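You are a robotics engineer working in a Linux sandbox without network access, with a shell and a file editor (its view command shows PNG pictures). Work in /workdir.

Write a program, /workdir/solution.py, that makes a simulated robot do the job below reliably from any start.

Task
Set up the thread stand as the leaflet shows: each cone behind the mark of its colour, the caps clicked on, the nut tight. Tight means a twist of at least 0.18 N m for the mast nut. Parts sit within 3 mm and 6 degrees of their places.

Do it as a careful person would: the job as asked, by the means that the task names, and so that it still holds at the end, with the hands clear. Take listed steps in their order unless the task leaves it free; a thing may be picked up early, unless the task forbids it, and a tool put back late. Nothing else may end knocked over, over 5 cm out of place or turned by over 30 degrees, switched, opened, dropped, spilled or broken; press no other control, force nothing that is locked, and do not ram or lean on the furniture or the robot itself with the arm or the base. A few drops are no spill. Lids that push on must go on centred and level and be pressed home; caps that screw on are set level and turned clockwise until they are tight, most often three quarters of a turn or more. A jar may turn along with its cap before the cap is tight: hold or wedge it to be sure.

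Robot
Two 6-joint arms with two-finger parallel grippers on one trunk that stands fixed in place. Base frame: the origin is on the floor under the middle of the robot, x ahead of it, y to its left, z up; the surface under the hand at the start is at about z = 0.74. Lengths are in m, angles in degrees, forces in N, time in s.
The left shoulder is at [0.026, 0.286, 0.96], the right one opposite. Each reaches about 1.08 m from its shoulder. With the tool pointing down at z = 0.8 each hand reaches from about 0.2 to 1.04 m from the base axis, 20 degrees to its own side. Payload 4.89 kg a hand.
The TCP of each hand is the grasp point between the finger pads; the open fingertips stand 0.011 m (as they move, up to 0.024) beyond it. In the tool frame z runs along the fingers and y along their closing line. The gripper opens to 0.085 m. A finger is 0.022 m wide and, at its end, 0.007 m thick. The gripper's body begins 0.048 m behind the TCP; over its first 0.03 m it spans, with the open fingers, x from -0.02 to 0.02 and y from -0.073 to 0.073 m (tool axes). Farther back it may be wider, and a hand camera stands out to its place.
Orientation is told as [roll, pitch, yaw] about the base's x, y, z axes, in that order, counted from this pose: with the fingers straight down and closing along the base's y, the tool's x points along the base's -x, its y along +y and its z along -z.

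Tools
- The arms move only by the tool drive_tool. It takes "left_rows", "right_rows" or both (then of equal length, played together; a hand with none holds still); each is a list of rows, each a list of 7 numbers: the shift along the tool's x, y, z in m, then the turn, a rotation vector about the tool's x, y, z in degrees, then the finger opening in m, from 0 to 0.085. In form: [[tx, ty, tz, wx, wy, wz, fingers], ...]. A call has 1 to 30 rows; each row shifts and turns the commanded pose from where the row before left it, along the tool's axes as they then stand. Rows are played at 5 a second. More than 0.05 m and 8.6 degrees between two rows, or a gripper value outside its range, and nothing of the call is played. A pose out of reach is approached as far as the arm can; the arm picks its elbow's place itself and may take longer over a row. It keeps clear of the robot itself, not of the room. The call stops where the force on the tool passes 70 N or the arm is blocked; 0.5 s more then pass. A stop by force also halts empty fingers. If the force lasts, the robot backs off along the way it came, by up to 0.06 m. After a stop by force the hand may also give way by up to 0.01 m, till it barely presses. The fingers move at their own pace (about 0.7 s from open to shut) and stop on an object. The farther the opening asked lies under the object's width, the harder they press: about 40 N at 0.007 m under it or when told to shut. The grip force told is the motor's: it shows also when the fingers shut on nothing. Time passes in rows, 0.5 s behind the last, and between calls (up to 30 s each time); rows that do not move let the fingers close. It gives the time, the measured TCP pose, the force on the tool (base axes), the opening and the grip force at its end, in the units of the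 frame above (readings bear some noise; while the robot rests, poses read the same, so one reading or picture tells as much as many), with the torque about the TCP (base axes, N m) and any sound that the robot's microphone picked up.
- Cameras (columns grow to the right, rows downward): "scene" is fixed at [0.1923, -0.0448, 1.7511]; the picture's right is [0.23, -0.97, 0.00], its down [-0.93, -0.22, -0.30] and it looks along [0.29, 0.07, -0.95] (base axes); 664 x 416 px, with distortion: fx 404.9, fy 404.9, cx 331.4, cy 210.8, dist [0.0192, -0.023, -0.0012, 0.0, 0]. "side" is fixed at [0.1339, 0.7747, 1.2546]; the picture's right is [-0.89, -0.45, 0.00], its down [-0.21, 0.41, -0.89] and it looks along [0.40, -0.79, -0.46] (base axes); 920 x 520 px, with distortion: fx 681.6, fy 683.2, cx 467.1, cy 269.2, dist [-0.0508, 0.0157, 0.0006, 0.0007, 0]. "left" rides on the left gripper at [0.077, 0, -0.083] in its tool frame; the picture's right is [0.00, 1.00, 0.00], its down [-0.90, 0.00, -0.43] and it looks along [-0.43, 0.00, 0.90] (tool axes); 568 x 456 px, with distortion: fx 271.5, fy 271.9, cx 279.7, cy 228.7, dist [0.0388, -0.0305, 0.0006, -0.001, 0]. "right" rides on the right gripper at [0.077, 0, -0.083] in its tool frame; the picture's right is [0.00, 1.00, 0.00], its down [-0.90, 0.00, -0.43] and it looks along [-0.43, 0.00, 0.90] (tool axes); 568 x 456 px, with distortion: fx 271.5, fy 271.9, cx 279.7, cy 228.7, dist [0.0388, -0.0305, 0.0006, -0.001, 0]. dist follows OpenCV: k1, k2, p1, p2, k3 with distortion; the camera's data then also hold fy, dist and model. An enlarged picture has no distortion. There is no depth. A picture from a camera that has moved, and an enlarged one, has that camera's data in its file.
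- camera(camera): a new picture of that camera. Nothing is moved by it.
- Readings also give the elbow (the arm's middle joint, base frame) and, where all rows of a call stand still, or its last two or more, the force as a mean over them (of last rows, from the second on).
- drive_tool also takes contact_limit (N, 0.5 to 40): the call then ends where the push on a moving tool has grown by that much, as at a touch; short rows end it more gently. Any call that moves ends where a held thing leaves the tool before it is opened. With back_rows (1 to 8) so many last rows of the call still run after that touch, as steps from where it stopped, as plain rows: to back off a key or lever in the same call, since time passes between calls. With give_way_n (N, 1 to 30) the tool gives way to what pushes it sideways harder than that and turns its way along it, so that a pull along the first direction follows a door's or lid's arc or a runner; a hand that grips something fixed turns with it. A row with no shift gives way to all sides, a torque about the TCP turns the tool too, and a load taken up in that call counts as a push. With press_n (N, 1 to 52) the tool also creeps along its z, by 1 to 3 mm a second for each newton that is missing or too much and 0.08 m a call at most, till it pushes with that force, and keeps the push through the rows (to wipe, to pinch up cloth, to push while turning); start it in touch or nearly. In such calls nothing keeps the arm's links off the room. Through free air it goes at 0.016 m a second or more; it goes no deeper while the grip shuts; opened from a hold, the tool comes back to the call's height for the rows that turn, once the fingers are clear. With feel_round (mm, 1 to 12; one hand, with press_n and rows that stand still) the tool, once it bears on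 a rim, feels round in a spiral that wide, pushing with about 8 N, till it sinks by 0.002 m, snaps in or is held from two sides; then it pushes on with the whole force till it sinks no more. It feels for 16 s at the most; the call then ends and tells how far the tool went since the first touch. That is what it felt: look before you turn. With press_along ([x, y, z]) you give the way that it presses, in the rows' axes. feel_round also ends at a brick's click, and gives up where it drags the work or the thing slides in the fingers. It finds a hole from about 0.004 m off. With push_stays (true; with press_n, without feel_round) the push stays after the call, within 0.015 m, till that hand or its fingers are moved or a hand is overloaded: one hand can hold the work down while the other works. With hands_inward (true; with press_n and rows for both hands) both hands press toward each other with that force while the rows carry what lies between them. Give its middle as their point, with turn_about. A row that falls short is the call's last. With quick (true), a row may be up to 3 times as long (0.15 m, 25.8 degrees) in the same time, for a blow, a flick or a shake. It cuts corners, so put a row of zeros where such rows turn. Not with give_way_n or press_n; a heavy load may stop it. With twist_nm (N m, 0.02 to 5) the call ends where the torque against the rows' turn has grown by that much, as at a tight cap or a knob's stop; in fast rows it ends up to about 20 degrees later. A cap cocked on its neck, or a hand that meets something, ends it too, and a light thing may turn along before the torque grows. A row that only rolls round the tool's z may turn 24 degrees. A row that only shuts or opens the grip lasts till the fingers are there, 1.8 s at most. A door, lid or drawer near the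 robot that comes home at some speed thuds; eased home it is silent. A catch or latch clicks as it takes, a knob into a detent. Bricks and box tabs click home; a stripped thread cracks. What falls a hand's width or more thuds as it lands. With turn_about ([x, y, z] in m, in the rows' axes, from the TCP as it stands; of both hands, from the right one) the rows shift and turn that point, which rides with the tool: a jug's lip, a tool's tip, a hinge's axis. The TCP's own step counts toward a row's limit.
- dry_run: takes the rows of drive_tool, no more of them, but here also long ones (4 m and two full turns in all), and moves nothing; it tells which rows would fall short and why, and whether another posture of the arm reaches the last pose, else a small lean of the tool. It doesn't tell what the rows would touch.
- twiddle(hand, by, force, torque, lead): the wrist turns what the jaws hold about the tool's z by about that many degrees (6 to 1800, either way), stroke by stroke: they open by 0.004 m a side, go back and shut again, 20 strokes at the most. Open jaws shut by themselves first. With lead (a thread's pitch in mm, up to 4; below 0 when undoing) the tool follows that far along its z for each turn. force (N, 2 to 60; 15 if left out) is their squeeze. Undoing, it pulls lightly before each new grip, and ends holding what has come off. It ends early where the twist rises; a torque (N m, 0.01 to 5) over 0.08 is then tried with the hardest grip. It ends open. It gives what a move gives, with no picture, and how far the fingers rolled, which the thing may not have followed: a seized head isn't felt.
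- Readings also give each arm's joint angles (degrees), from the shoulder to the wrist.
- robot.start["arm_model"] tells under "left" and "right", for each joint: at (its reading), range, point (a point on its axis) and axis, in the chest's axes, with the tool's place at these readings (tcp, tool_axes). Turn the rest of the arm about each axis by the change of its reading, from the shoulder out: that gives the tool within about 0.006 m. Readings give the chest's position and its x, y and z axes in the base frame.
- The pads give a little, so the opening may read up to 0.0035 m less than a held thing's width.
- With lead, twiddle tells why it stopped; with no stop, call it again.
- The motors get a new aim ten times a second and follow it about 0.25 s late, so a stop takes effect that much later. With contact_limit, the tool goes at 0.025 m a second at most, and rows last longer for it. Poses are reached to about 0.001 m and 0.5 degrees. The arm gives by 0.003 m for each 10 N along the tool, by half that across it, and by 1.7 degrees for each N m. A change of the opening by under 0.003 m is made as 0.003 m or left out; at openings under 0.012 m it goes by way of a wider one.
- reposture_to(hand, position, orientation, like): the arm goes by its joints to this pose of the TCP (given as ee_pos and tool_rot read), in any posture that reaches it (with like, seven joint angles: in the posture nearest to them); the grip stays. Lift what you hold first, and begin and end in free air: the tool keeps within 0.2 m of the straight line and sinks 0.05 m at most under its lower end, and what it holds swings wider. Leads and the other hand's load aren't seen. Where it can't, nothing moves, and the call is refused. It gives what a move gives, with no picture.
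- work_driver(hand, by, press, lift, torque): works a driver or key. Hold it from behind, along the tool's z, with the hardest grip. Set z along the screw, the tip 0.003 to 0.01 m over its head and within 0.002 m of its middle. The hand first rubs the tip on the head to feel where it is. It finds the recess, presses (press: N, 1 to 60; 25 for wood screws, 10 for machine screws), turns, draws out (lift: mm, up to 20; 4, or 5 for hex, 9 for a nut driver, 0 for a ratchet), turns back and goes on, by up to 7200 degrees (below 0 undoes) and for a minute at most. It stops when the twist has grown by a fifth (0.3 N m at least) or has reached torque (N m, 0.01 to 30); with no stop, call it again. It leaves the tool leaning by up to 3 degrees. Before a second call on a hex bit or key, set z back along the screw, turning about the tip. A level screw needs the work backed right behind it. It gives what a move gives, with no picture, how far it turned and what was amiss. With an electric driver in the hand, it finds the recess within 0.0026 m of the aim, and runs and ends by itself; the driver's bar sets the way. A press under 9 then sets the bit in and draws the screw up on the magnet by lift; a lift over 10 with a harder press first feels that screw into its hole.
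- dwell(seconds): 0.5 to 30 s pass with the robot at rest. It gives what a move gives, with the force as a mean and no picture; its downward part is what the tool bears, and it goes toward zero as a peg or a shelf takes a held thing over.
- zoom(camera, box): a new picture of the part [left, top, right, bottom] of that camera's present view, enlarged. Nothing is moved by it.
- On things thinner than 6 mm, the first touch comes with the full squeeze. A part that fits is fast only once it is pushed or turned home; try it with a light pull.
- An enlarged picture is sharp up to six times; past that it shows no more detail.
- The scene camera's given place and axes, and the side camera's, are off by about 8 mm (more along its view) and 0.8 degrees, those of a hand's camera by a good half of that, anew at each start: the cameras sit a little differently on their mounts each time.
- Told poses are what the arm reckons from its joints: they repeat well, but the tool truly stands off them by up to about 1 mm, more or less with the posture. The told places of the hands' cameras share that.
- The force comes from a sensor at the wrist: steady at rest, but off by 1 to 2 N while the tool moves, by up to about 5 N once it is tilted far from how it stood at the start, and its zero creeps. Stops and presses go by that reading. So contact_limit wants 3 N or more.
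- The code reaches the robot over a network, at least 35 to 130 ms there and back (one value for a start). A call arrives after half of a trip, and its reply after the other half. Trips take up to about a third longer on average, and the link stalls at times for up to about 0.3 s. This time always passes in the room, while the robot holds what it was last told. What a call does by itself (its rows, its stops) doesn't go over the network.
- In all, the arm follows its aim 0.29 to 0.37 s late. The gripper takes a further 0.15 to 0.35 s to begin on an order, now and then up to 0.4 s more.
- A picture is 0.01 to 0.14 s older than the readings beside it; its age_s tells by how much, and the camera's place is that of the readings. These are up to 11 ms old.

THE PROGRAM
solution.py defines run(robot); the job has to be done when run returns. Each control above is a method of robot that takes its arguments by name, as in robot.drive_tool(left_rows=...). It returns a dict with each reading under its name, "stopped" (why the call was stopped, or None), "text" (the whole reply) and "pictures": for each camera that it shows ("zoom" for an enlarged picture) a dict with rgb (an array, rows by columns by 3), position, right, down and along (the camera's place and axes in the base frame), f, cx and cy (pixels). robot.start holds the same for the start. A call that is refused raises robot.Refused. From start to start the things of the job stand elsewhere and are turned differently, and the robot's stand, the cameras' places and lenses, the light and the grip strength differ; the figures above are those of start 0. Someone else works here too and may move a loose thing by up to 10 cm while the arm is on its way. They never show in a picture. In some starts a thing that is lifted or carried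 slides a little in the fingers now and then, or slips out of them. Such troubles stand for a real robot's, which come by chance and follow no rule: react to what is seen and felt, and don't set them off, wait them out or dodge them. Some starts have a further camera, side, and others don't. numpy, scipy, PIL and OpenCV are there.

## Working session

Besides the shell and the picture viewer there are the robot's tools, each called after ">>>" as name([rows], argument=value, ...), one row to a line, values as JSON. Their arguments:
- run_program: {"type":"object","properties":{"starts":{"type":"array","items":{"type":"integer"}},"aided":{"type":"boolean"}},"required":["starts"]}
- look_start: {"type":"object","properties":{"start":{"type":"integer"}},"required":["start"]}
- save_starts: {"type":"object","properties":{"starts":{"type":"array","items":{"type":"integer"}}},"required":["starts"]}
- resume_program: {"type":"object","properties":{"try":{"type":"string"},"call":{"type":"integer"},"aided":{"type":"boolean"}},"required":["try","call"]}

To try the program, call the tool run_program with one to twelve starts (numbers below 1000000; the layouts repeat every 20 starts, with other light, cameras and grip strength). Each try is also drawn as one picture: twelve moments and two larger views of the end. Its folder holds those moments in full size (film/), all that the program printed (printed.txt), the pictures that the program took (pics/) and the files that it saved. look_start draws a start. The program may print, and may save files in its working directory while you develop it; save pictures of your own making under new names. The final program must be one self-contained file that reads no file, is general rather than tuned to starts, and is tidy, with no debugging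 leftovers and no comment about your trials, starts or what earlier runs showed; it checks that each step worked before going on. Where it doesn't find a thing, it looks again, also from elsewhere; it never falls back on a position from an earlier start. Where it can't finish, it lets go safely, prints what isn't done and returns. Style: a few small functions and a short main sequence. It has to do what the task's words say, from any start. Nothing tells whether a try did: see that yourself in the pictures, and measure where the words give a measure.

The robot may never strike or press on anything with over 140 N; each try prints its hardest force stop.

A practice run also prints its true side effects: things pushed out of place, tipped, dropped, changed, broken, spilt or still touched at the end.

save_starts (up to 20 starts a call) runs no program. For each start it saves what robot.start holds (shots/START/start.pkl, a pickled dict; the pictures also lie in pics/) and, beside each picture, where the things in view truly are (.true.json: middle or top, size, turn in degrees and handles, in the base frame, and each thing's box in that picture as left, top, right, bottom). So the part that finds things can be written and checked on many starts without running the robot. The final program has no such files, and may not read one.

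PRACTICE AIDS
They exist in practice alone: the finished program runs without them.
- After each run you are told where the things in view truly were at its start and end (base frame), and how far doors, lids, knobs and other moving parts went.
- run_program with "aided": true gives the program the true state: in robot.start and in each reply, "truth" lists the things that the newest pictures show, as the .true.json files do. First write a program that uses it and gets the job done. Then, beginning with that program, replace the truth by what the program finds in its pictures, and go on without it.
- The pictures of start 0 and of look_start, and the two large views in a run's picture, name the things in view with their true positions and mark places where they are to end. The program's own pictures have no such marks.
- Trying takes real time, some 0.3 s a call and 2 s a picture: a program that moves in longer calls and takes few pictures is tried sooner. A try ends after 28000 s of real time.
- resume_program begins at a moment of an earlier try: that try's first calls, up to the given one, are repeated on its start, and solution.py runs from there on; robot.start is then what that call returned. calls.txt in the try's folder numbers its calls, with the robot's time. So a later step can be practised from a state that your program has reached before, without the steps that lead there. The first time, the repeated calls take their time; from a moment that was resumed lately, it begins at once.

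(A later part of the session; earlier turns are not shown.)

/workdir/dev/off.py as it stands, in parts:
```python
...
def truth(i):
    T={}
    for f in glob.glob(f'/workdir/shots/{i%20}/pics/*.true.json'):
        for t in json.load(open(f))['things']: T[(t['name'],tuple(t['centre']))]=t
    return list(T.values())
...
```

```bash
cd /workdir && ls && ls dev tmp runs && cat dev/a_geom.py dev/b_parts.py
```

```text
dev
pics
runs
shots
solution.py
start0
tmp
dev:
a_geom.py
b_parts.py
c_vision.py
e1.py
e2.py
e3.py
e4.py
lib0.py
off.py
v0.py

runs:
002_start0
003_start0
004_start0
005_start0
006_start20
006_start21
006_start23
006_start26
006_start28
006_start30
006_start32
006_start33
006_start35
006_start36
006_start37
006_start39

tmp:
a.png
b.png
c1.py
c2.py
c3.py
cal.pkl
col.py
d_bar.png
d_cap.png
d_cone.png
d_cushion.png
d_foot.png
d_holder.png
d_nut.png
d_rod.png
d_socket.png
dims.py
g1.py
leaf.py
m0.png
m12.png
m18.png
m6.png
mg.py
mont.py
seg.py
st.py
t1.py
tr.py
x0.pkl
import itertools
from collections import namedtuple
from functools import cached_property

import cv2
import numpy as np
from scipy.optimize import least_squares
from scipy.spatial.transform import Rotation

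MM = 0.001
UP = np.array([0.0, 0.0, 1.0])


# ---------------------------------------------------------------- frames

def frame(position=(0, 0, 0), turn=(0, 0, 0)):
    """4x4 pose from a position and a rotation vector in degrees."""
    pose = np.eye(4)
    pose[:3, :3] = Rotation.from_rotvec(turn, degrees=True).as_matrix()
    pose[:3, 3] = position
    return pose


def inv(pose):
    return np.linalg.inv(pose)


def carry(pose, points):
    return np.asarray(points, float) @ pose[:3, :3].T + pose[:3, 3]


def unit(vectors):
    return vectors / np.maximum(np.linalg.norm(vectors, axis=-1, keepdims=True), 1e-12)


def turn_of(pose):
    return Rotation.from_matrix(pose[:3, :3]).as_rotvec(degrees=True)


def heading(pose):
    return np.degrees(np.arctan2(pose[1, 0], pose[0, 0]))


def tilt(pose):
    return np.degrees(np.arccos(np.clip(pose[2, 2], -1, 1)))


def wrap(angle, period=360):
    return (angle + period / 2) % period - period / 2


def apart(a, b):
    """Level distance of two poses."""
    return np.linalg.norm(a[:2, 3] - b[:2, 3])


def shifted(pose, shift):
    return frame(shift) @ pose


def raised(pose, height):
    return shifted(pose, UP * height)


def turned(pose, turn):
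    """The pose turned on the spot, about base axes."""
    return shifted(frame(turn=turn) @ shifted(pose, -pose[:3, 3]), pose[:3, 3])


# ---------------------------------------------------------------- shapes (given in mm, kept in m)

def circle(x, y, radius, z, count=36):
    """Points of a level circle, with their tangents."""
    a = np.arange(count) * 2 * np.pi / count
    return np.c_[x + radius * np.cos(a), y + radius * np.sin(a), z + 0 * a, -np.sin(a), np.cos(a), 0 * a]


def line(a, b):
    """Points of a straight edge, with their tangents."""
    a, b = np.array(a, float), np.array(b, float)
    count = int(np.clip(np.linalg.norm(b - a) / (2 * MM), 3, 14))
    steps = np.arange(1, count + 1) / (count + 1)
    return np.c_[a + np.outer(steps, b - a), np.tile(unit(b - a), (count, 1))]


class Round:
    """An upright cylinder or cone frustum."""

    def __init__(self, low_radius, top_radius, low, top, x=0, y=0):
        self.r0, self.r1, self.z0, self.z1, self.x, self.y = MM * np.array([low_radius, top_radius, low, top, x, y])

    def corners(self):
        return self.rims()[:, :3]

    def rims(self):
        ends = {(self.r0, self.z0), (self.r1, self.z1)}
        return np.vstack([circle(self.x, self.y, r, z, int(np.clip(r / MM * 4, 16, 48))) for r, z in ends])

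    def edges(self, eye):
        if self.z1 - self.z0 < 4 * MM:
            return self.rims()
        slope = (self.r1 - self.r0) / (self.z1 - self.z0)
        dx, dy = eye[0] - self.x, eye[1] - self.y
        cos = (self.r0 + slope * (eye[2] - self.z0)) / max(np.hypot(dx, dy), 1e-9)
        flanks = np.arctan2(dy, dx) + np.arccos(cos) * np.array([-1, 1]) if abs(cos) < 1 else []
        return np.vstack([self.rims()] + [line(*[(self.x + r * np.cos(a), self.y + r * np.sin(a), z)
                                                 for r, z in ((self.r0, self.z0), (self.r1, self.z1))]) for a in flanks])

    def distance(self, p):
        radius = np.interp(p[..., 2], [self.z0, self.z1], [self.r0, self.r1])
        return outside(np.hypot(p[..., 0] - self.x, p[..., 1] - self.y) - radius,
                       np.maximum(self.z0 - p[..., 2], p[..., 2] - self.z1))


class Box:
    """An upright box; with no height, a rectangle."""

    def __init__(self, length, width, low, top, x=0, y=0):
        self.middle = MM * np.array([x, y, (low + top) / 2])
        self.half = MM * np.array([length, width, top - low]) / 2

    def corners(self):
        return self.middle + self.half * np.array(list(itertools.product((-1, 1), repeat=3)))

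    def edges(self, eye):
        c = self.corners()
        pairs = {(i, i | bit) for i in range(8) for bit in (1, 2, 4) if not i & bit}
        return np.vstack([line(c[i], c[j]) for i, j in sorted(pairs) if self.half[2] > 0 or not (i | j) & 1])

    def distance(self, p):
        return outside(*np.moveaxis(np.abs(p - self.middle) - self.half, -1, 0))


def outside(*overshoots):
    """Signed distance from how far a point lies beyond each pair of faces."""
    beyond = np.array(overshoots)
    return np.linalg.norm(np.maximum(beyond, 0), axis=0) + np.minimum(beyond.max(axis=0), 0)


def ring(radius, z, x=0, y=0):
    return Round(radius, radius, z, z, x, y)


def distance(solids, pose, points):
    local = carry(inv(pose), points)
    return np.min([solid.distance(local) for solid in solids], axis=0)


def hidden(points, eye, solids, pose):
    """Which points the solids hide from the eye."""
    steps = np.r_[0.6, 1.2, 2, 3, 4.5, np.arange(6, 40, 3), np.arange(40, 140, 5)] * MM
    sight = points[:, None] + unit(eye - points)[:, None] * steps[:, None]
    return (distance(solids, pose, sight) < -0.15 * MM).any(axis=1)


# ---------------------------------------------------------------- the parts, the stand and the gripper

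# solids: the body, standing on the origin; lines: holes and prints that show as edges; period: the turn that maps it
# onto itself (0 if round); width: across the grip; tips: height of the fingertips on it; squeeze: opening under width.
Kind = namedtuple("Kind", "name colour solids lines period width tips squeeze", defaults=(0, 0, 0, 0))

TABLE_GUESS = 0.74
SLAB_TOP, SOCKET_TOP, PIN_TOP = 14, 35, 122
PIN_X, PIN_Y, MARK_Y = (-122, -52, 52, 122), 8, -32
THREAD_COLOURS = ("yellow", "green", "red", "blue")

PINS = [Round(3, 3, SLAB_TOP, PIN_TOP - 0.9, x, PIN_Y) for x in PIN_X]
MARKS = [Box(39.4, 14.5, SLAB_TOP, SLAB_TOP, x, MARK_Y) for x in PIN_X]
SLAB = Box(320, 88, 0, SLAB_TOP)
STAND = Kind("stand", "white", PINS + [Box(23.8, 19.9, SLAB_TOP, SOCKET_TOP, 0, PIN_Y)],
             MARKS + [ring(2.1, PIN_TOP, x, PIN_Y) for x in PIN_X] + [Box(14.7, 10.7, SOCKET_TOP, SOCKET_TOP, 0, PIN_Y)], 360)
CUSHION = Kind("cushion", "grey", [Round(27, 27, 0, 8.4), Round(27, 26.4, 8.4, 9)], [ring(4.6, 9), ring(3.5, 7.9)], 0, 54, 1.5, 3)
HOLDER = Kind("holder", "white", [Round(17.6, 15.4, 0, 22.5), Round(13, 13, 22.5, 36)], [ring(3.5, 35)], 0, 26, 24, 8)
CONES = {colour: Kind(colour + " cone", colour, [Round(26.4, 18.5, 5, 78.5), Round(26.5, 26.5, 0, 5), Round(15.1, 15.1, 78.5, 85)],
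                      [ring(10.5, 85)], 0, 40, 65, 6) for colour in THREAD_COLOURS}
CAP = Kind("cap", "black", [Round(17, 17, 0, 2.4), Round(8.3, 8.3, 2.4, 18), Round(8.3, 7.5, 18, 18.8)], [], 0, 17, 4.5, 17)
FOOT = Kind("mast foot", "teal", [Box(13.7, 9.8, 0, 75), Box(21.9, 17.9, 75, 102)], [Box(14.7, 10.7, 102, 102)], 180, 18, 82, 18)
ROD = Kind("mast rod", None, [Box(13.9, 9.7, 0, 89), Box(21.9, 17.8, 89, 93.7), Box(13.9, 9.6, 93.7, 102.4),
                              Round(2.9, 2.9, 102.4, 115)], [], 180, 18, 80, 18)
BAR = Kind("guide bar", "orange", [Box(267.6, 19.8, 0, 10)],
           [Box(14.9, 10.9, 10, 10)] + [Box(8.1, 8.1, 10, 10, x) for x in PIN_X], 180, 20, 1.5, 20)
NUT = Kind("nut", "red", [Round(13, 13, 0, 12)], [ring(3.4, 12)], 0, 26, 2.5, 26)
RACK = Kind("rack", "wood", [Box(110, 56, 0, 24)], [], 180)
RACK_FLOOR, RACK_HOLE = 4, 30
LEAFLET_WIDTH, LEAFLET_HEIGHT, LEAFLET_LEAN = 0.42, 0.297, 60
PALM = 47 * MM


def fingertip(opening):
    """How far the fingertips stand beyond the TCP: they swing on a 57 mm link."""
    return np.sqrt(0.05715 ** 2 - (opening / 2 - 0.0051) ** 2) - 0.0322


def gripper(opening):
    """The gripper's solids in the tool frame."""
    tip, half = fingertip(opening) / MM, opening / 2 / MM
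    fingers = [Box(length, width, tip - back, tip - front, 0, side * (half + offset)) for side in (-1, 1)
               for length, width, back, front, offset in ((22, 7, 38, 0, 3.5), (22, 7, 45, 6, 10), (28, 32, 60, 42, 16))]
    return fingers + [Box(39, 2 * max(half + 32, 67), -100, tip - 58), Round(40, 40, -200, -95), Round(62, 62, -320, -190),
                      Box(70, 30, -130, -86, 65), Box(24, 36, -125, -79, -46)]


def on_leaflet(across, up):
    """Points of the leaning sheet, in a frame at the middle of its lower edge with x pointing behind it."""
    across, up = (grid.ravel() for grid in np.meshgrid(across, up))
    lean = np.radians(LEAFLET_LEAN)
    return np.c_[up * np.cos(lean), across, up * np.sin(lean)]
```

```bash
cd /workdir && cat dev/c_vision.py dev/off.py dev/lib0.py dev/e4.py tmp/t1.py tmp/mg.py
```

```text
# ---------------------------------------------------------------- pictures

class View:
    """A picture with its camera; `blockers` are (solids, pose) pairs that may hide things in it."""

    def __init__(self, picture, mount_error=np.eye(4), blockers=()):
        self.rgb = picture["rgb"]
        self.size = np.array(self.rgb.shape[1::-1])
        self.focal = np.array([picture["f"], picture.get("fy", picture["f"])])
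        self.centre = np.array([picture["cx"], picture["cy"]]) - 0.5
        self.dist = np.array(picture.get("dist", np.zeros(5)), float)
        self.told = frame(picture["position"])
        self.told[:3, :3] = Rotation.from_matrix(np.array([picture[k] for k in ("right", "down", "along")]).T).as_matrix()
        self.pose = self.told @ mount_error
        self.blockers = list(blockers)

    @property
    def eye(self):
        return self.pose[:3, 3]

    def pixels(self, in_camera):
        depth = np.maximum(in_camera[..., 2], 0.005)
        x, y = in_camera[..., 0] / depth, in_camera[..., 1] / depth
        r = np.minimum(x * x + y * y, 2.2)
        k1, k2, p1, p2, _ = self.dist
        scale = 1 + k1 * r + k2 * r * r + 2 * p1 * y + 2 * p2 * x
        return np.stack([x * scale + p2 * r, y * scale + p1 * r], -1) * self.focal + self.centre

    def project(self, points):
        return self.pixels(carry(inv(self.pose), points))

    def hit(self, pixels, z):
        """Where the pixels' rays meet the level plane at z."""
        flat = (np.reshape(pixels, (-1, 1, 2)) - self.centre) / self.focal
        flat = cv2.undistortPoints(flat, np.eye(3), self.dist)[:, 0]
        rays = np.c_[flat, np.ones(len(flat))] @ self.pose[:3, :3].T
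        return self.eye + rays * (z - self.eye[2]) / np.minimum(rays[:, 2:], -1e-3)

    def inside(self, pixels, margin=0):
        return ((pixels >= margin) & (pixels <= self.size - 1 - margin)).all(-1)

    def silhouette(self, solids, pose):
        mask = np.zeros(self.rgb.shape[:2], np.uint8)
        for solid in solids:
            corners = carry(inv(self.pose) @ pose, solid.corners())
            if corners[:, 2].min() > 0.02:
                cv2.fillConvexPoly(mask, cv2.convexHull(np.int32(self.pixels(corners) * 8)), 1, shift=3)
        return mask

    @cached_property
    def clear(self):
        """The pixels that no blocker covers."""
        covered = sum((self.silhouette(*blocker) for blocker in self.blockers), np.zeros(self.rgb.shape[:2], np.uint8))
        return cv2.dilate(covered, np.ones((9, 9), np.uint8)) == 0

    @cached_property
    def tones(self):
        """Log brightness, red over green and green over blue, each against the bare table near by."""
        log = np.log(cv2.GaussianBlur(np.float32(self.rgb), (0, 0), 0.8) + 8)
        tones = np.dstack([log.mean(2), log[..., 0] - log[..., 1], log[..., 1] - log[..., 2]])
        small = tones[::4, ::4]
        spots = self.hit(np.stack(np.mgrid[:self.size[1]:4, :self.size[0]:4][::-1], -1), TABLE_GUESS).reshape(small.shape)
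        brownish = (small[..., 1:].sum(2) > 0.08) & (small[..., 0] > 4.2)
        likely = brownish & (np.abs(spots[..., 0] - 0.58) < 0.26) & (np.abs(spots[..., 1]) < 0.6)
        table = usual = np.median(small[likely] if likely.sum() > 200 else small.reshape(-1, 3), axis=0)
        for slack in (1.3, 1, 1):
            bare = np.float32((np.abs(small - table) < slack * np.array([0.22, 0.05, 0.05])).all(2))[..., None]
            blurred = cv2.GaussianBlur(np.dstack([small * bare, bare]), (0, 0), 7)
            table = (blurred[..., :3] + 0.003 * usual) / (blurred[..., 3:] + 0.003)
        return tones - cv2.resize(table, tuple(map(int, self.size)))

    @cached_property
    def colours(self):
        light, red, yellow = np.moveaxis(self.tones, -1, 0)
        warm = red + yellow
        plain = (np.abs(red + 0.1) < 0.2) & (np.abs(yellow + 0.13) < 0.22)
        masks = dict(white=plain & (light > -0.06) & (warm - 0.25 * np.minimum(light, 0.3) < -0.14),
                     grey=plain & (light > -0.7) & (light < -0.05) & (warm < -0.15),
                     black=plain & (light < -0.55) & (warm < -0.03),
                     red=(red > 0.33) & (yellow < 0.15),
                     orange=(yellow > 0.13) & (red > -0.03) & (red < 0.5) & (warm > 0.22),
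                     wood=(yellow > 0.06) & (np.abs(red) < 0.2),
                     yellow=(yellow > 0.25) & (red > -0.25) & (red < 0.1),
                     green=(red < -0.27) & (yellow > 0.03),
                     teal=(red < -0.35) & (yellow < 0.03) & (yellow > -0.32),
                     blue=(red < -0.25) & (yellow < -0.33))
        masks["mark"] = np.any([masks[colour] for colour in THREAD_COLOURS], axis=0)
        return {name: mask & self.clear for name, mask in masks.items()}

    def sample(self, mask, points):
        """The mask's value at the points, and whether they are in sight."""
        pixels = np.round(self.project(points)).astype(int)
        u, v = np.moveaxis(np.clip(pixels, 0, self.size - 1), -1, 0)
        seen = self.inside(pixels) & self.clear[v, u]
        return mask[v, u] & seen, seen

    def blobs(self, colour, least=8):
        """The pixels of each patch of that colour."""
        count, labels, stats, _ = cv2.connectedComponentsWithStats(np.uint8(self.colours[colour]))
        return [np.argwhere(labels[y:y + h, x:x + w] == i)[:, ::-1] + (x, y)
                for i, (x, y, w, h, area) in enumerate(stats) if i and area >= least]


# ---------------------------------------------------------------- finding things by colour

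def agreement(views, probes, poses):
    """For each pose, how well its probes (colour, points, weight) land on their colours."""
    score = 0
    for colour, points, weight in probes:
        spots = points @ poses[:, :3, :3].transpose(0, 2, 1) + poses[:, None, :3, 3]
        hits, seen = np.sum([view.sample(view.colours[colour], spots) for view in views], axis=(0, 3))
        score = score + weight * hits / np.maximum(seen, 0.8 * len(points))
    return score


def slide(views, probes, pose, span, swing=0):
    """The best pose within `span` and `swing` degrees of the given one on its level, with its score."""
    for shrink in (1, 1 / 3, 1 / 9):
        steps = np.linspace(-1, 1, 7) * shrink
        spins = [turned(pose, UP * angle) for angle in (steps * swing if swing else [0])]
        poses = np.repeat(spins, 49, axis=0)
        offsets = np.tile(list(itertools.product(steps, steps)), (len(spins), 1))
        poses[:, :2, 3] += offsets * span
        scores = agreement(views, probes, poses)
        best = np.argmax(scores - 1e-3 * np.linalg.norm(offsets, axis=1))
        pose = poses[best]
    return pose, scores[best]


def outline_probes(view, kind, pose, height):
    """Probes within and just round the outline that the part would show; None if it would be out of sight."""
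    body = view.silhouette(kind.solids, pose)
    near, far = (cv2.dilate(body, cv2.getStructuringElement(cv2.MORPH_ELLIPSE, (n, n))) for n in (3, 9))
    probes = []
    for mask, weight in ((body, 1), (far - near, -1)):
        pixels = cv2.findNonZero(mask)
        if pixels is None:
            return None
        pixels = pixels[np.random.default_rng(0).integers(len(pixels), size=120)]
        probes.append((kind.colour, carry(inv(pose), view.hit(pixels, height)), weight))
    return probes


def middle(kind):
    corners = np.vstack([solid.corners() for solid in kind.solids])
    return (corners.min(0) + corners.max(0)) / 2


def long_axis(points):
    """Heading along which the points spread most."""
    along = np.linalg.eigh(np.cov(points[:, :2].T))[1][:, 1]
    return np.degrees(np.arctan2(along[1], along[0]))


def spot(view, kind, floor, least=0.55):
    """(score, pose) of each part of that kind that stands upright on the level `floor` in a wide picture."""
    found, height = [], floor + middle(kind)[2]
    for blob in view.blobs(kind.colour):
        spots = view.hit(blob, height)
        pose = frame([*spots.mean(0)[:2], floor], UP * (long_axis(spots) if kind.period else 0))
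        if not in_work_area(pose) or not 0.35 < len(blob) / max(view.silhouette(kind.solids, pose).sum(), 1) < 2.2:
            continue
        for span in (0.015, 0.004):
            probes = outline_probes(view, kind, pose, height)
            pose, score = slide([view], probes, pose, span, span * 400 if kind.period else 0) if probes else (pose, 0)
        corners = carry(pose, np.vstack([solid.corners() for solid in kind.solids]))
        if score > least and view.sample(view.clear, corners)[1].mean() > 0.9:
            found.append((score, pose))
    return found


def in_work_area(pose):
    return 0.2 < pose[0, 3] < 1.0 and abs(pose[1, 3]) < 0.68


def slab_points(xs, ys):
    return MM * np.array([(x, y, SLAB_TOP) for x in xs for y in ys])


def spot_stand(view, floor):
    """(score, pose) of the stand, from any two of its marks; its white slab tells which way it faces."""
    blobs = [blob for colour in THREAD_COLOURS for blob in view.blobs(colour, 20)]
    spots = [view.hit(blob, floor + SLAB_TOP * MM) for blob in blobs]
    marks = [points.mean(0) for points in spots if 0.005 < np.linalg.norm(points.std(0)) < 0.018]
    poses = []
    for (a, b), (xa, xb) in itertools.product(itertools.permutations(marks, 2), itertools.combinations(PIN_X, 2)):
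        if abs(np.linalg.norm(b - a) - (xb - xa) * MM) < 0.014:
            pose = frame([*(a + b)[:2] / 2, floor], UP * np.degrees(np.arctan2(*(b - a)[1::-1])))
            poses.append(pose @ frame([-(xa + xb) / 2 * MM, -MARK_Y * MM, 0]))
    if not poses:
        return 0, None
    prints = slab_points([x + d for x in PIN_X for d in (-16, -8, 0, 8, 16)], MARK_Y + np.array([-4, 0, 4]))
    gaps = slab_points([x + d for x in PIN_X for d in (-25, 25)] + [0], MARK_Y + np.array([-4, 4]))
    bare = slab_points([-154, -87, -20, 20, 87, 154], [-18, 36])
    probes = [("mark", prints, 0.6), ("white", gaps, 0.25), ("white", bare, 0.15)]
    pose, score = slide([view], probes, poses[np.argmax(agreement([view], probes, np.array(poses)))], 0.006, 2)
    return score, pose


def mark_colours(views, stand):
    """The colour of the mark before each pin."""
    votes = [[sum(view.sample(view.colours[colour], carry(stand, slab_points(x + np.arange(-14, 15, 4), [MARK_Y])))[0].sum()
                  for view in views) for colour in THREAD_COLOURS] for x in PIN_X]
    order = max(itertools.permutations(range(4)), key=lambda order: sum(votes[i][c] for i, c in enumerate(order)))
    return [THREAD_COLOURS[c] for c in order]


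def spot_leaflet(views, floor):
    """(score, pose) of the big white sheet that leans behind the parts."""
    half, across, up = LEAFLET_WIDTH / 2, np.linspace(-0.2, 0.2, 15), np.linspace(0.01, 0.2, 7)
    within = np.vstack([on_leaflet(across, [0.006, 0.012, 0.1, 0.19]), on_leaflet([0.008 - half, half - 0.008], up)])
    beside = np.vstack([np.c_[np.full(15, -0.012), across, np.zeros(15)], on_leaflet([-0.012 - half, half + 0.012], up)])
    probes = [("white", within, 1), ("white", beside, -1)]
    poses = np.array([frame([x, y, floor], UP * yaw) for x in np.arange(0.5, 1.0, 0.02)
                      for y in np.arange(-0.4, 0.41, 0.04) for yaw in range(-40, 41, 8)])
    seeds = poses[np.argsort(-agreement(views, probes, poses))[:4]]
    pose, score = max((slide(views, probes, seed, 0.03, 6) for seed in seeds), key=lambda found: found[1])
    return score, pose


# ---------------------------------------------------------------- measuring things by their edges

def find_edges(image, pixels, normals, reach):
    """Offsets along the normals to the likeliest edge within `reach` pixels, and where there is one."""
    step = max(0.5, reach / 16)
    steps = np.arange(-reach - 2 * step, reach + 2.01 * step, step)
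    spots = np.float32(pixels[:, None] + normals[:, None] * steps[:, None])
    profile = cv2.remap(image, spots[..., 0], spots[..., 1], cv2.INTER_LINEAR, borderMode=cv2.BORDER_REPLICATE)
    slope = np.linalg.norm(profile[:, 2:] - profile[:, :-2], axis=2) / (2 * step)
    before, here, after, steps = slope[:, :-2], slope[:, 1:-1], slope[:, 2:], steps[2:-2]
    merit = np.sqrt(here) * np.exp(-(steps / reach) ** 2) * (here >= before) * (here > after)
    pick = np.arange(len(pixels)), merit.argmax(1)
    bend = np.minimum(before[pick] - 2 * here[pick] + after[pick], -1e-6)
    return steps[pick[1]] + step * (before[pick] - after[pick]) / (2 * bend), merit[pick] > 0, here[pick]


def visible_edges(view, kind, pose, others):
    """The part's edge points and tangents (in its own frame) that the view should show."""
    eye = carry(inv(pose), view.eye)
    edges = np.vstack([shape.edges(eye) for shape in kind.solids + kind.lines])
    edges = edges[view.inside(view.project(carry(pose, edges[:, :3])), 4)]
    for solids, place in [(kind.solids, pose), *view.blockers, *others]:
        edges = edges[~hidden(carry(pose, edges[:, :3]), view.eye, solids, place)]
    return edges


def match_edges(view, edges, pose, reach):
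    """Pairs the edge points with edges of the picture: points, their pixels, normals and the search's reach in pixels."""
    points = carry(pose, edges[:, :3])
    pixels = view.project(points)
    normals = unit(view.project(points + 1e-4 * edges[:, 3:] @ pose[:3, :3].T) - pixels)[:, ::-1] * (-1, 1)
    reach = max(2.0, reach * view.focal[0] / np.linalg.norm(points.mean(0) - view.eye))
    blur = np.clip(reach / 8, 0.9, 3)
    offsets, found, slope = find_edges(cv2.GaussianBlur(np.sqrt(np.float32(view.rgb) + 4), (0, 0), blur), pixels, normals, reach)
    found &= slope * blur > 0.09
    return edges[found, :3], (pixels + normals * offsets[:, None])[found], normals[found], reach


def fit(views, kind, guess, spread, reaches=(3, 2, 1.2, 0.7, 0.4, 0.3), others=()):
    """The part's pose by its edges, and the share of them that match.

    `spread` is the doubt in the guess along and about the part's axes (mm, degrees), `reaches` how far
    (mm) each round searches."""
    spread, change, share = np.array(spread, float), np.zeros(6), 0

    def pose_at(change):
        return guess @ frame(change[:3] * spread[:3] * MM, change[3:] * spread[3:])

    for round_no, reach in enumerate(reaches):
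        if round_no % 3 == 0:
            edges = [visible_edges(view, kind, pose_at(change), others) for view in views]
        matches = [(view, *match_edges(view, seen, pose_at(change), reach * MM)) for view, seen in zip(views, edges) if len(seen)]
        if sum(len(match[1]) for match in matches) < 12:
            return guess, 0

        def misses(change):
            pose = pose_at(change)
            return np.concatenate([((view.project(carry(pose, points)) - pixels) * normals).sum(1) / limit
                                   for view, points, pixels, normals, limit in matches])

        slopes = np.stack([(misses(change + step) - misses(change)) / 0.01 for step in np.eye(6) * 0.01], 1)
        for _ in range(4):
            miss = misses(change)
            weighted = slopes.T * (600 / len(miss) / (1 + (3 * miss) ** 2) ** 2)
            change = change - np.linalg.solve(weighted @ slopes + np.eye(6), weighted @ miss + change)
        share = (np.abs(misses(change)) < 0.5).sum() / sum(map(len, edges))
    return pose_at(change), share


def solve_mount(views, poses, stand):
    """The hand camera's mount error and the stand's pose that explain where each view alone put the stand."""
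    points = np.vstack([slab_points(PIN_X, [MARK_Y]), MM * np.array([(x, PIN_Y, z) for x in PIN_X for z in (SLAB_TOP, 90)])])
    seen = [view.project(carry(pose, points)) for view, pose in zip(views, poses)]
    doubt = np.array([5, 5, 5, 0.6, 0.6, 0.6, 30, 30, 2, 10])

    def unpack(x):
        return frame(x[:3] * MM, x[3:6]), stand @ frame(x[6:9] * MM, UP * x[9])

    def misses(x):
        error, pose = unpack(x)
        return np.concatenate([(view.pixels(carry(inv(view.told @ error) @ pose, points)) - pixels)[view.inside(pixels)].ravel()
                               for view, pixels in zip(views, seen)])

    x = least_squares(lambda x: np.r_[misses(x), x / doubt], np.zeros(10), loss="soft_l1").x
    return *unpack(x), np.sqrt(np.mean(misses(x) ** 2))
import glob,json,pickle,time,os
exec(''.join(open(f'/workdir/dev/{f}.py').read() for f in('a_geom','b_parts','c_vision')))
from PIL import Image
np.set_printoptions(precision=2,suppress=True,linewidth=200)
def truth(i):
    T={}
    for f in glob.glob(f'/workdir/shots/{i%20}/pics/*.true.json'):
        for t in json.load(open(f))['things']: T[(t['name'],tuple(t['centre']))]=t
    return list(T.values())
def load(f,h,err=np.eye(4)):
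    P,L=pickle.load(open(f,'rb'))
    T=frame(L[h+'_ee_pos']);T[:3,:3]=Rotation.from_euler('xyz',L[h+'_tool_rot'],degrees=True).as_matrix()@np.diag([-1.,1,-1])
    return View(P,err,[(gripper(L[h+'_finger_gap']),T)])
def draw(v,kind,pose,im=None,col=(255,0,255),others=()):
    im=v.rgb.copy() if im is None else im
    E=visible_edges(v,kind,pose,others)
    for u in v.project(carry(pose,E[:,:3])): cv2.circle(im,tuple(int(a*16) for a in u),12,col,-1,cv2.LINE_AA,4)
    return im
import pickle, time
import numpy as np
from PIL import Image
from scipy.spatial.transform import Rotation as Rot
R0=np.diag([-1.,1,-1])
def rot(roll=0,pitch=0,yaw=0): return Rot.from_euler('xyz',[roll,pitch,yaw],degrees=True).as_matrix()@R0
def yawtilt(yaw,tilt=0): return Rot.from_euler('z',yaw,degrees=True).as_matrix()@Rot.from_euler('y',tilt,degrees=True).as_matrix()@R0
class Bot:
    def __init__(s,robot):
        s.r=robot; s.last=robot.start; s.grip={h:min(.085,s.last[h+'_finger_gap']) for h in('left','right')}; s.n=0
    def pose(s,h): return np.array(s.last[h+'_ee_pos']),rot(*s.last[h+'_tool_rot'])
    def rows(s,h,way,step=.045,turn=8):
        p,R=s.pose(h); out=[]
        for q,Q,g in way:
            q=np.array(q,float); w=Rot.from_matrix(R.T@Q).as_rotvec(degrees=True)
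            n=max(1,int(np.ceil(max(np.linalg.norm(q-p)/step,np.linalg.norm(w)/turn))))
            d=(q-p)/n; dR=Rot.from_rotvec(w/n,degrees=True).as_matrix()
            for i in range(n):
                out.append([*(R.T@d),*(w/n),g]); R=R@dR
            p=q
        return [[float(v) for v in r] for r in out]
    def go(s,h,p,R=None,g=None,step=.045,**kw):
        if R is None:R=s.pose(h)[1]
        if g is not None:s.grip[h]=g
        rows=s.rows(h,[(p,R,s.grip[h])],step)
        for i in range(0,len(rows),30):
            t=time.time()
            s.last=s.r.drive_tool(**{h+'_rows':rows[i:i+30]},**kw)
            s.show(h,f'go {np.round(p,4)} {time.time()-t:.1f}s')
            if s.last['stopped']:break
        return s.last
    def show(s,h,tag=''):
        L=s.last
        print(tag,'t',L['time'],L[h+'_ee_pos'],L[h+'_tool_rot'],'F',L[h+'_force'],'T',L[h+'_ft_torque'],'gap',L[h+'_finger_gap'],L[h+'_grip_force'],'stop',L['stopped'],list(L['pictures']))
    def pic(s,cam,box=None,name=None):
        t=time.time()
        r=s.r.camera(camera=cam) if box is None else s.r.zoom(camera=cam,box=[int(b) for b in box])
        P=r['pictures'][cam if box is None else 'zoom']
        name=name or f'p{s.n:03d}'; s.n+=1
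        Image.fromarray(P['rgb']).save(name+'.png'); pickle.dump((P,{k:v for k,v in s.last.items() if k!='pictures'}),open(name+'.pkl','wb'))
        print('pic',name,f'{time.time()-t:.1f}s',[k for k in r if k not in('pictures',)][:6])
        return P
    def zoom_at(s,h,X,size,name=None):
        p,R=s.pose(h); c=p+R@[.077,0,-.083]; a=R@[-.43,0,.903]; d=R@[-.903,0,-.43]; r=R@[0,1,0]
        v=np.array(X)-c; z=v@a; u=279.7+271.5*(v@r)/z; w=228.7+271.9*(v@d)/z; hw=max(271.5*size/z/2,47); hh=hw*.8
        return s.pic(h,[max(0,u-hw),max(0,w-hh),min(568,u+hw),min(456,w+hh)],name)
def run(robot):
    b=Bot(robot)
    B=[t for t in robot.start['truth'] if 'base' in t['name']][0]
    for h,o,sg in(('right','left',-1),('left','right',1)):
        b.go(o,[.42,-sg*.48,1.1],rot())
        for k,(x,y) in enumerate([(.42,.33),(.62,.30),(.62,0),(.42,0)]):
            b.go(h,[x,sg*y,1.1],yawtilt(0,10 if x<.5 else 0)); b.last=robot.dwell(seconds=.5); b.pic(h,name=f'sur_{h}{k}')
        X=np.array([*B['centre'][:2],.754])
        sh=np.array([.06,sg*.42,0]);u=X-sh;u[2]=0;u/=np.linalg.norm(u)
        for k,(yaw,lean) in enumerate([(0,0),(-80,0),(-40,22),(40,22),(80,0)]):
            R=Rot.from_rotvec(np.cross(u,[0,0,1])*lean,degrees=True).as_matrix()@yawtilt(yaw)
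            a=R@[-.30,0,.95]; c=X-a*(.29)/abs(a[2]); p=c-R@[.077,0,-.083]
            b.go(h,p,R);b.last=robot.dwell(seconds=.5); b.pic(h,name=f'cal_{h}{k}')
        b.go(h,[.45,sg*.2,1.08],rot())
    b.go('left',[.42,.48,1.1],rot());b.pic('scene',name='scene')
exec(open('/workdir/dev/off.py').read())
CAL={}
for d in sorted(glob.glob('runs/006_start*')):
    i=int(d.split('start')[1]);B=[t for t in truth(i) if 'base' in t['name']][0]
    for h in('left','right'):
        t0=time.time()
        V=[load(f'{d}/cal_{h}{k}.pkl',h) for k in range(5)];P=[];S=[]
        for v in V:
            s,p=spot_stand(v,.74);p,sh=fit([v],STAND,p,[4,4,6,.8,.8,1.5],(5,4,3,2,1.2,.7,.5));P.append(p);S+=[s,sh]
        err,st,rms=solve_mount(V,P,P[0]@inv(frame((0,0,0)))if 0 else frame([*P[0][:2,3],.74],UP*heading(P[0])))
        CAL[i,h]=err,st
        print(i,h[0],np.array(S),'err',(err[:3,3]*1000).round(1),turn_of(err),'d',((st[:3,3]-[*B['centre'][:2],.74])*1000).round(1),round(wrap(heading(st)-B['yaw']),1),'rms',rms.round(2),''.join(c[0] for c in mark_colours(V,st)),round(time.time()-t0,1))
pickle.dump(CAL,open('tmp/cal.pkl','wb'))
import sys,numpy as np
from PIL import Image, ImageDraw
out,cols,scale=sys.argv[1],int(sys.argv[2]),float(sys.argv[3])
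fs=sys.argv[4:]
ims=[Image.open(f).convert('RGB') for f in fs]
ims=[i.resize((int(i.width*scale),int(i.height*scale)),Image.LANCZOS) for i in ims]
W=max(i.width for i in ims);H=max(i.height for i in ims)
M=Image.new('RGB',(W*cols,H*((len(ims)+cols-1)//cols)))
for j,(i,f) in enumerate(zip(ims,fs)):
    ImageDraw.Draw(i).text((3,3),f.split('/')[-1][:-4],fill=(255,0,255))
    M.paste(i,((j%cols)*W,(j//cols)*H))
M.save(out)
```

View /workdir/start0/pics/000_side.png

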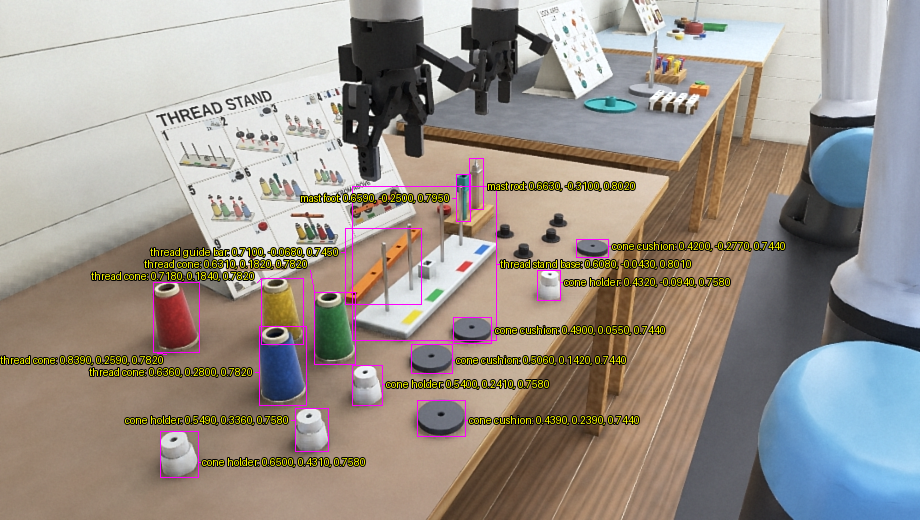

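```bash
cd /workdir && python3 tmp/mg.py tmp/a.png 4 0.7 runs/006_start20/sur_right{0,1,2,3}.png runs/006_start20/sur_left{0,1,2,3}.png && python3 -c "
exec(open('dev/off.py').read())
for t in truth(0): print(t)
" | cut -c1-330
```

```text
{'name': 'thread stand base', 'centre': [0.608, -0.043, 0.801], 'size': [0.32, 0.088, 0.122], 'yaw': -88.0, 'tilt': 0, 'foot_top_z': [0.74, 0.862], 'box': [-29, 181, 253, 272]}
{'name': 'cone cushion', 'centre': [0.439, 0.239, 0.744], 'size': [0.054, 0.054, 0.009], 'yaw': -77.0, 'tilt': 0, 'foot_top_z': [0.74, 0.749], 'box': [327, 44, 377, 100]}
{'name': 'cone holder', 'centre': [0.432, -0.094, 0.758], 'size': [0.036, 0.036, 0.036], 'yaw': 77.0, 'tilt': 0, 'foot_top_z': [0.74, 0.776], 'box': [15, 51, 69, 88]}
{'name': 'thread cone', 'centre': [0.718, 0.184, 0.782], 'size': [0.053, 0.053, 0.085], 'yaw': 179.0, 'tilt': 0, 'foot_top_z': [0.74, 0.825], 'box': [280, 265, 314, 325]}
{'name': 'cone cushion', 'centre': [0.42, -0.277, 0.744], 'size': [0.054, 0.054, 0.009], 'yaw': -156.0, 'tilt': 0, 'foot_top_z': [0.74, 0.749]}
{'name': 'cone holder', 'centre': [0.65, 0.431, 0.758], 'size': [0.036, 0.036, 0.036], 'yaw': -27.0, 'tilt': 0, 'foot_top_z': [0.74, 0.776], 'box': [453, 227, 492, 259]}
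{'name': 'thread cone', 'centre': [0.631, 0.182, 0.782], 'size': [0.053, 0.053, 0.085], 'yaw': -88.0, 'tilt': 0, 'foot_top_z': [0.74, 0.825], 'box': [278, 210, 316, 269]}
{'name': 'cone cushion', 'centre': [0.506, 0.142, 0.744], 'size': [0.054, 0.054, 0.009], 'yaw': 145.0, 'tilt': 0, 'foot_top_z': [0.74, 0.749], 'box': [243, 114, 288, 161]}
{'name': 'cone holder', 'centre': [0.549, 0.336, 0.758], 'size': [0.036, 0.036, 0.036], 'yaw': -59.0, 'tilt': 0, 'foot_top_z': [0.74, 0.776], 'box': [401, 157, 440, 188]}
{'name': 'thread cone', 'centre': [0.839, 0.259, 0.782], 'size': [0.053, 0.053, 0.085], 'yaw': -104.0, 'tilt': 0, 'foot_top_z': [0.74, 0.825], 'box': [322, 322, 360, 385]}
{'name': 'cone cushion', 'centre': [0.49, 0.055, 0.744], 'size': [0.054, 0.054, 0.009], 'yaw': 93.0, 'tilt': 0, 'foot_top_z': [0.74, 0.749], 'box': [169, 99, 217, 149]}
{'name': 'cone holder', 'centre': [0.54, 0.241, 0.758], 'size': [0.036, 0.036, 0.036], 'yaw': 50.0, 'tilt': 0, 'foot_top_z': [0.74, 0.776], 'box': [330, 150, 361, 182]}
{'name': 'thread cone', 'centre': [0.636, 0.28, 0.782], 'size': [0.053, 0.053, 0.085], 'yaw': -71.0, 'tilt': 0, 'foot_top_z': [0.74, 0.825], 'box': [346, 213, 398, 272]}
{'name': 'mast foot', 'centre': [0.659, -0.25, 0.795], 'size': [0.022, 0.018, 0.102], 'yaw': -86.0, 'tilt': 0, 'foot_top_z': [0.744, 0.846], 'box': [-29, 251, -4, 273]}
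{'name': 'mast rod', 'centre': [0.663, -0.31, 0.802], 'size': [0.022, 0.018, 0.116], 'yaw': -86.0, 'tilt': 0, 'foot_top_z': [0.744, 0.86]}
{'name': 'thread guide bar', 'centre': [0.71, -0.068, 0.745], 'size': [0.268, 0.02, 0.01], 'yaw': 99.0, 'tilt': 0, 'foot_top_z': [0.74, 0.75], 'box': [47, 257, 221, 296]}
```

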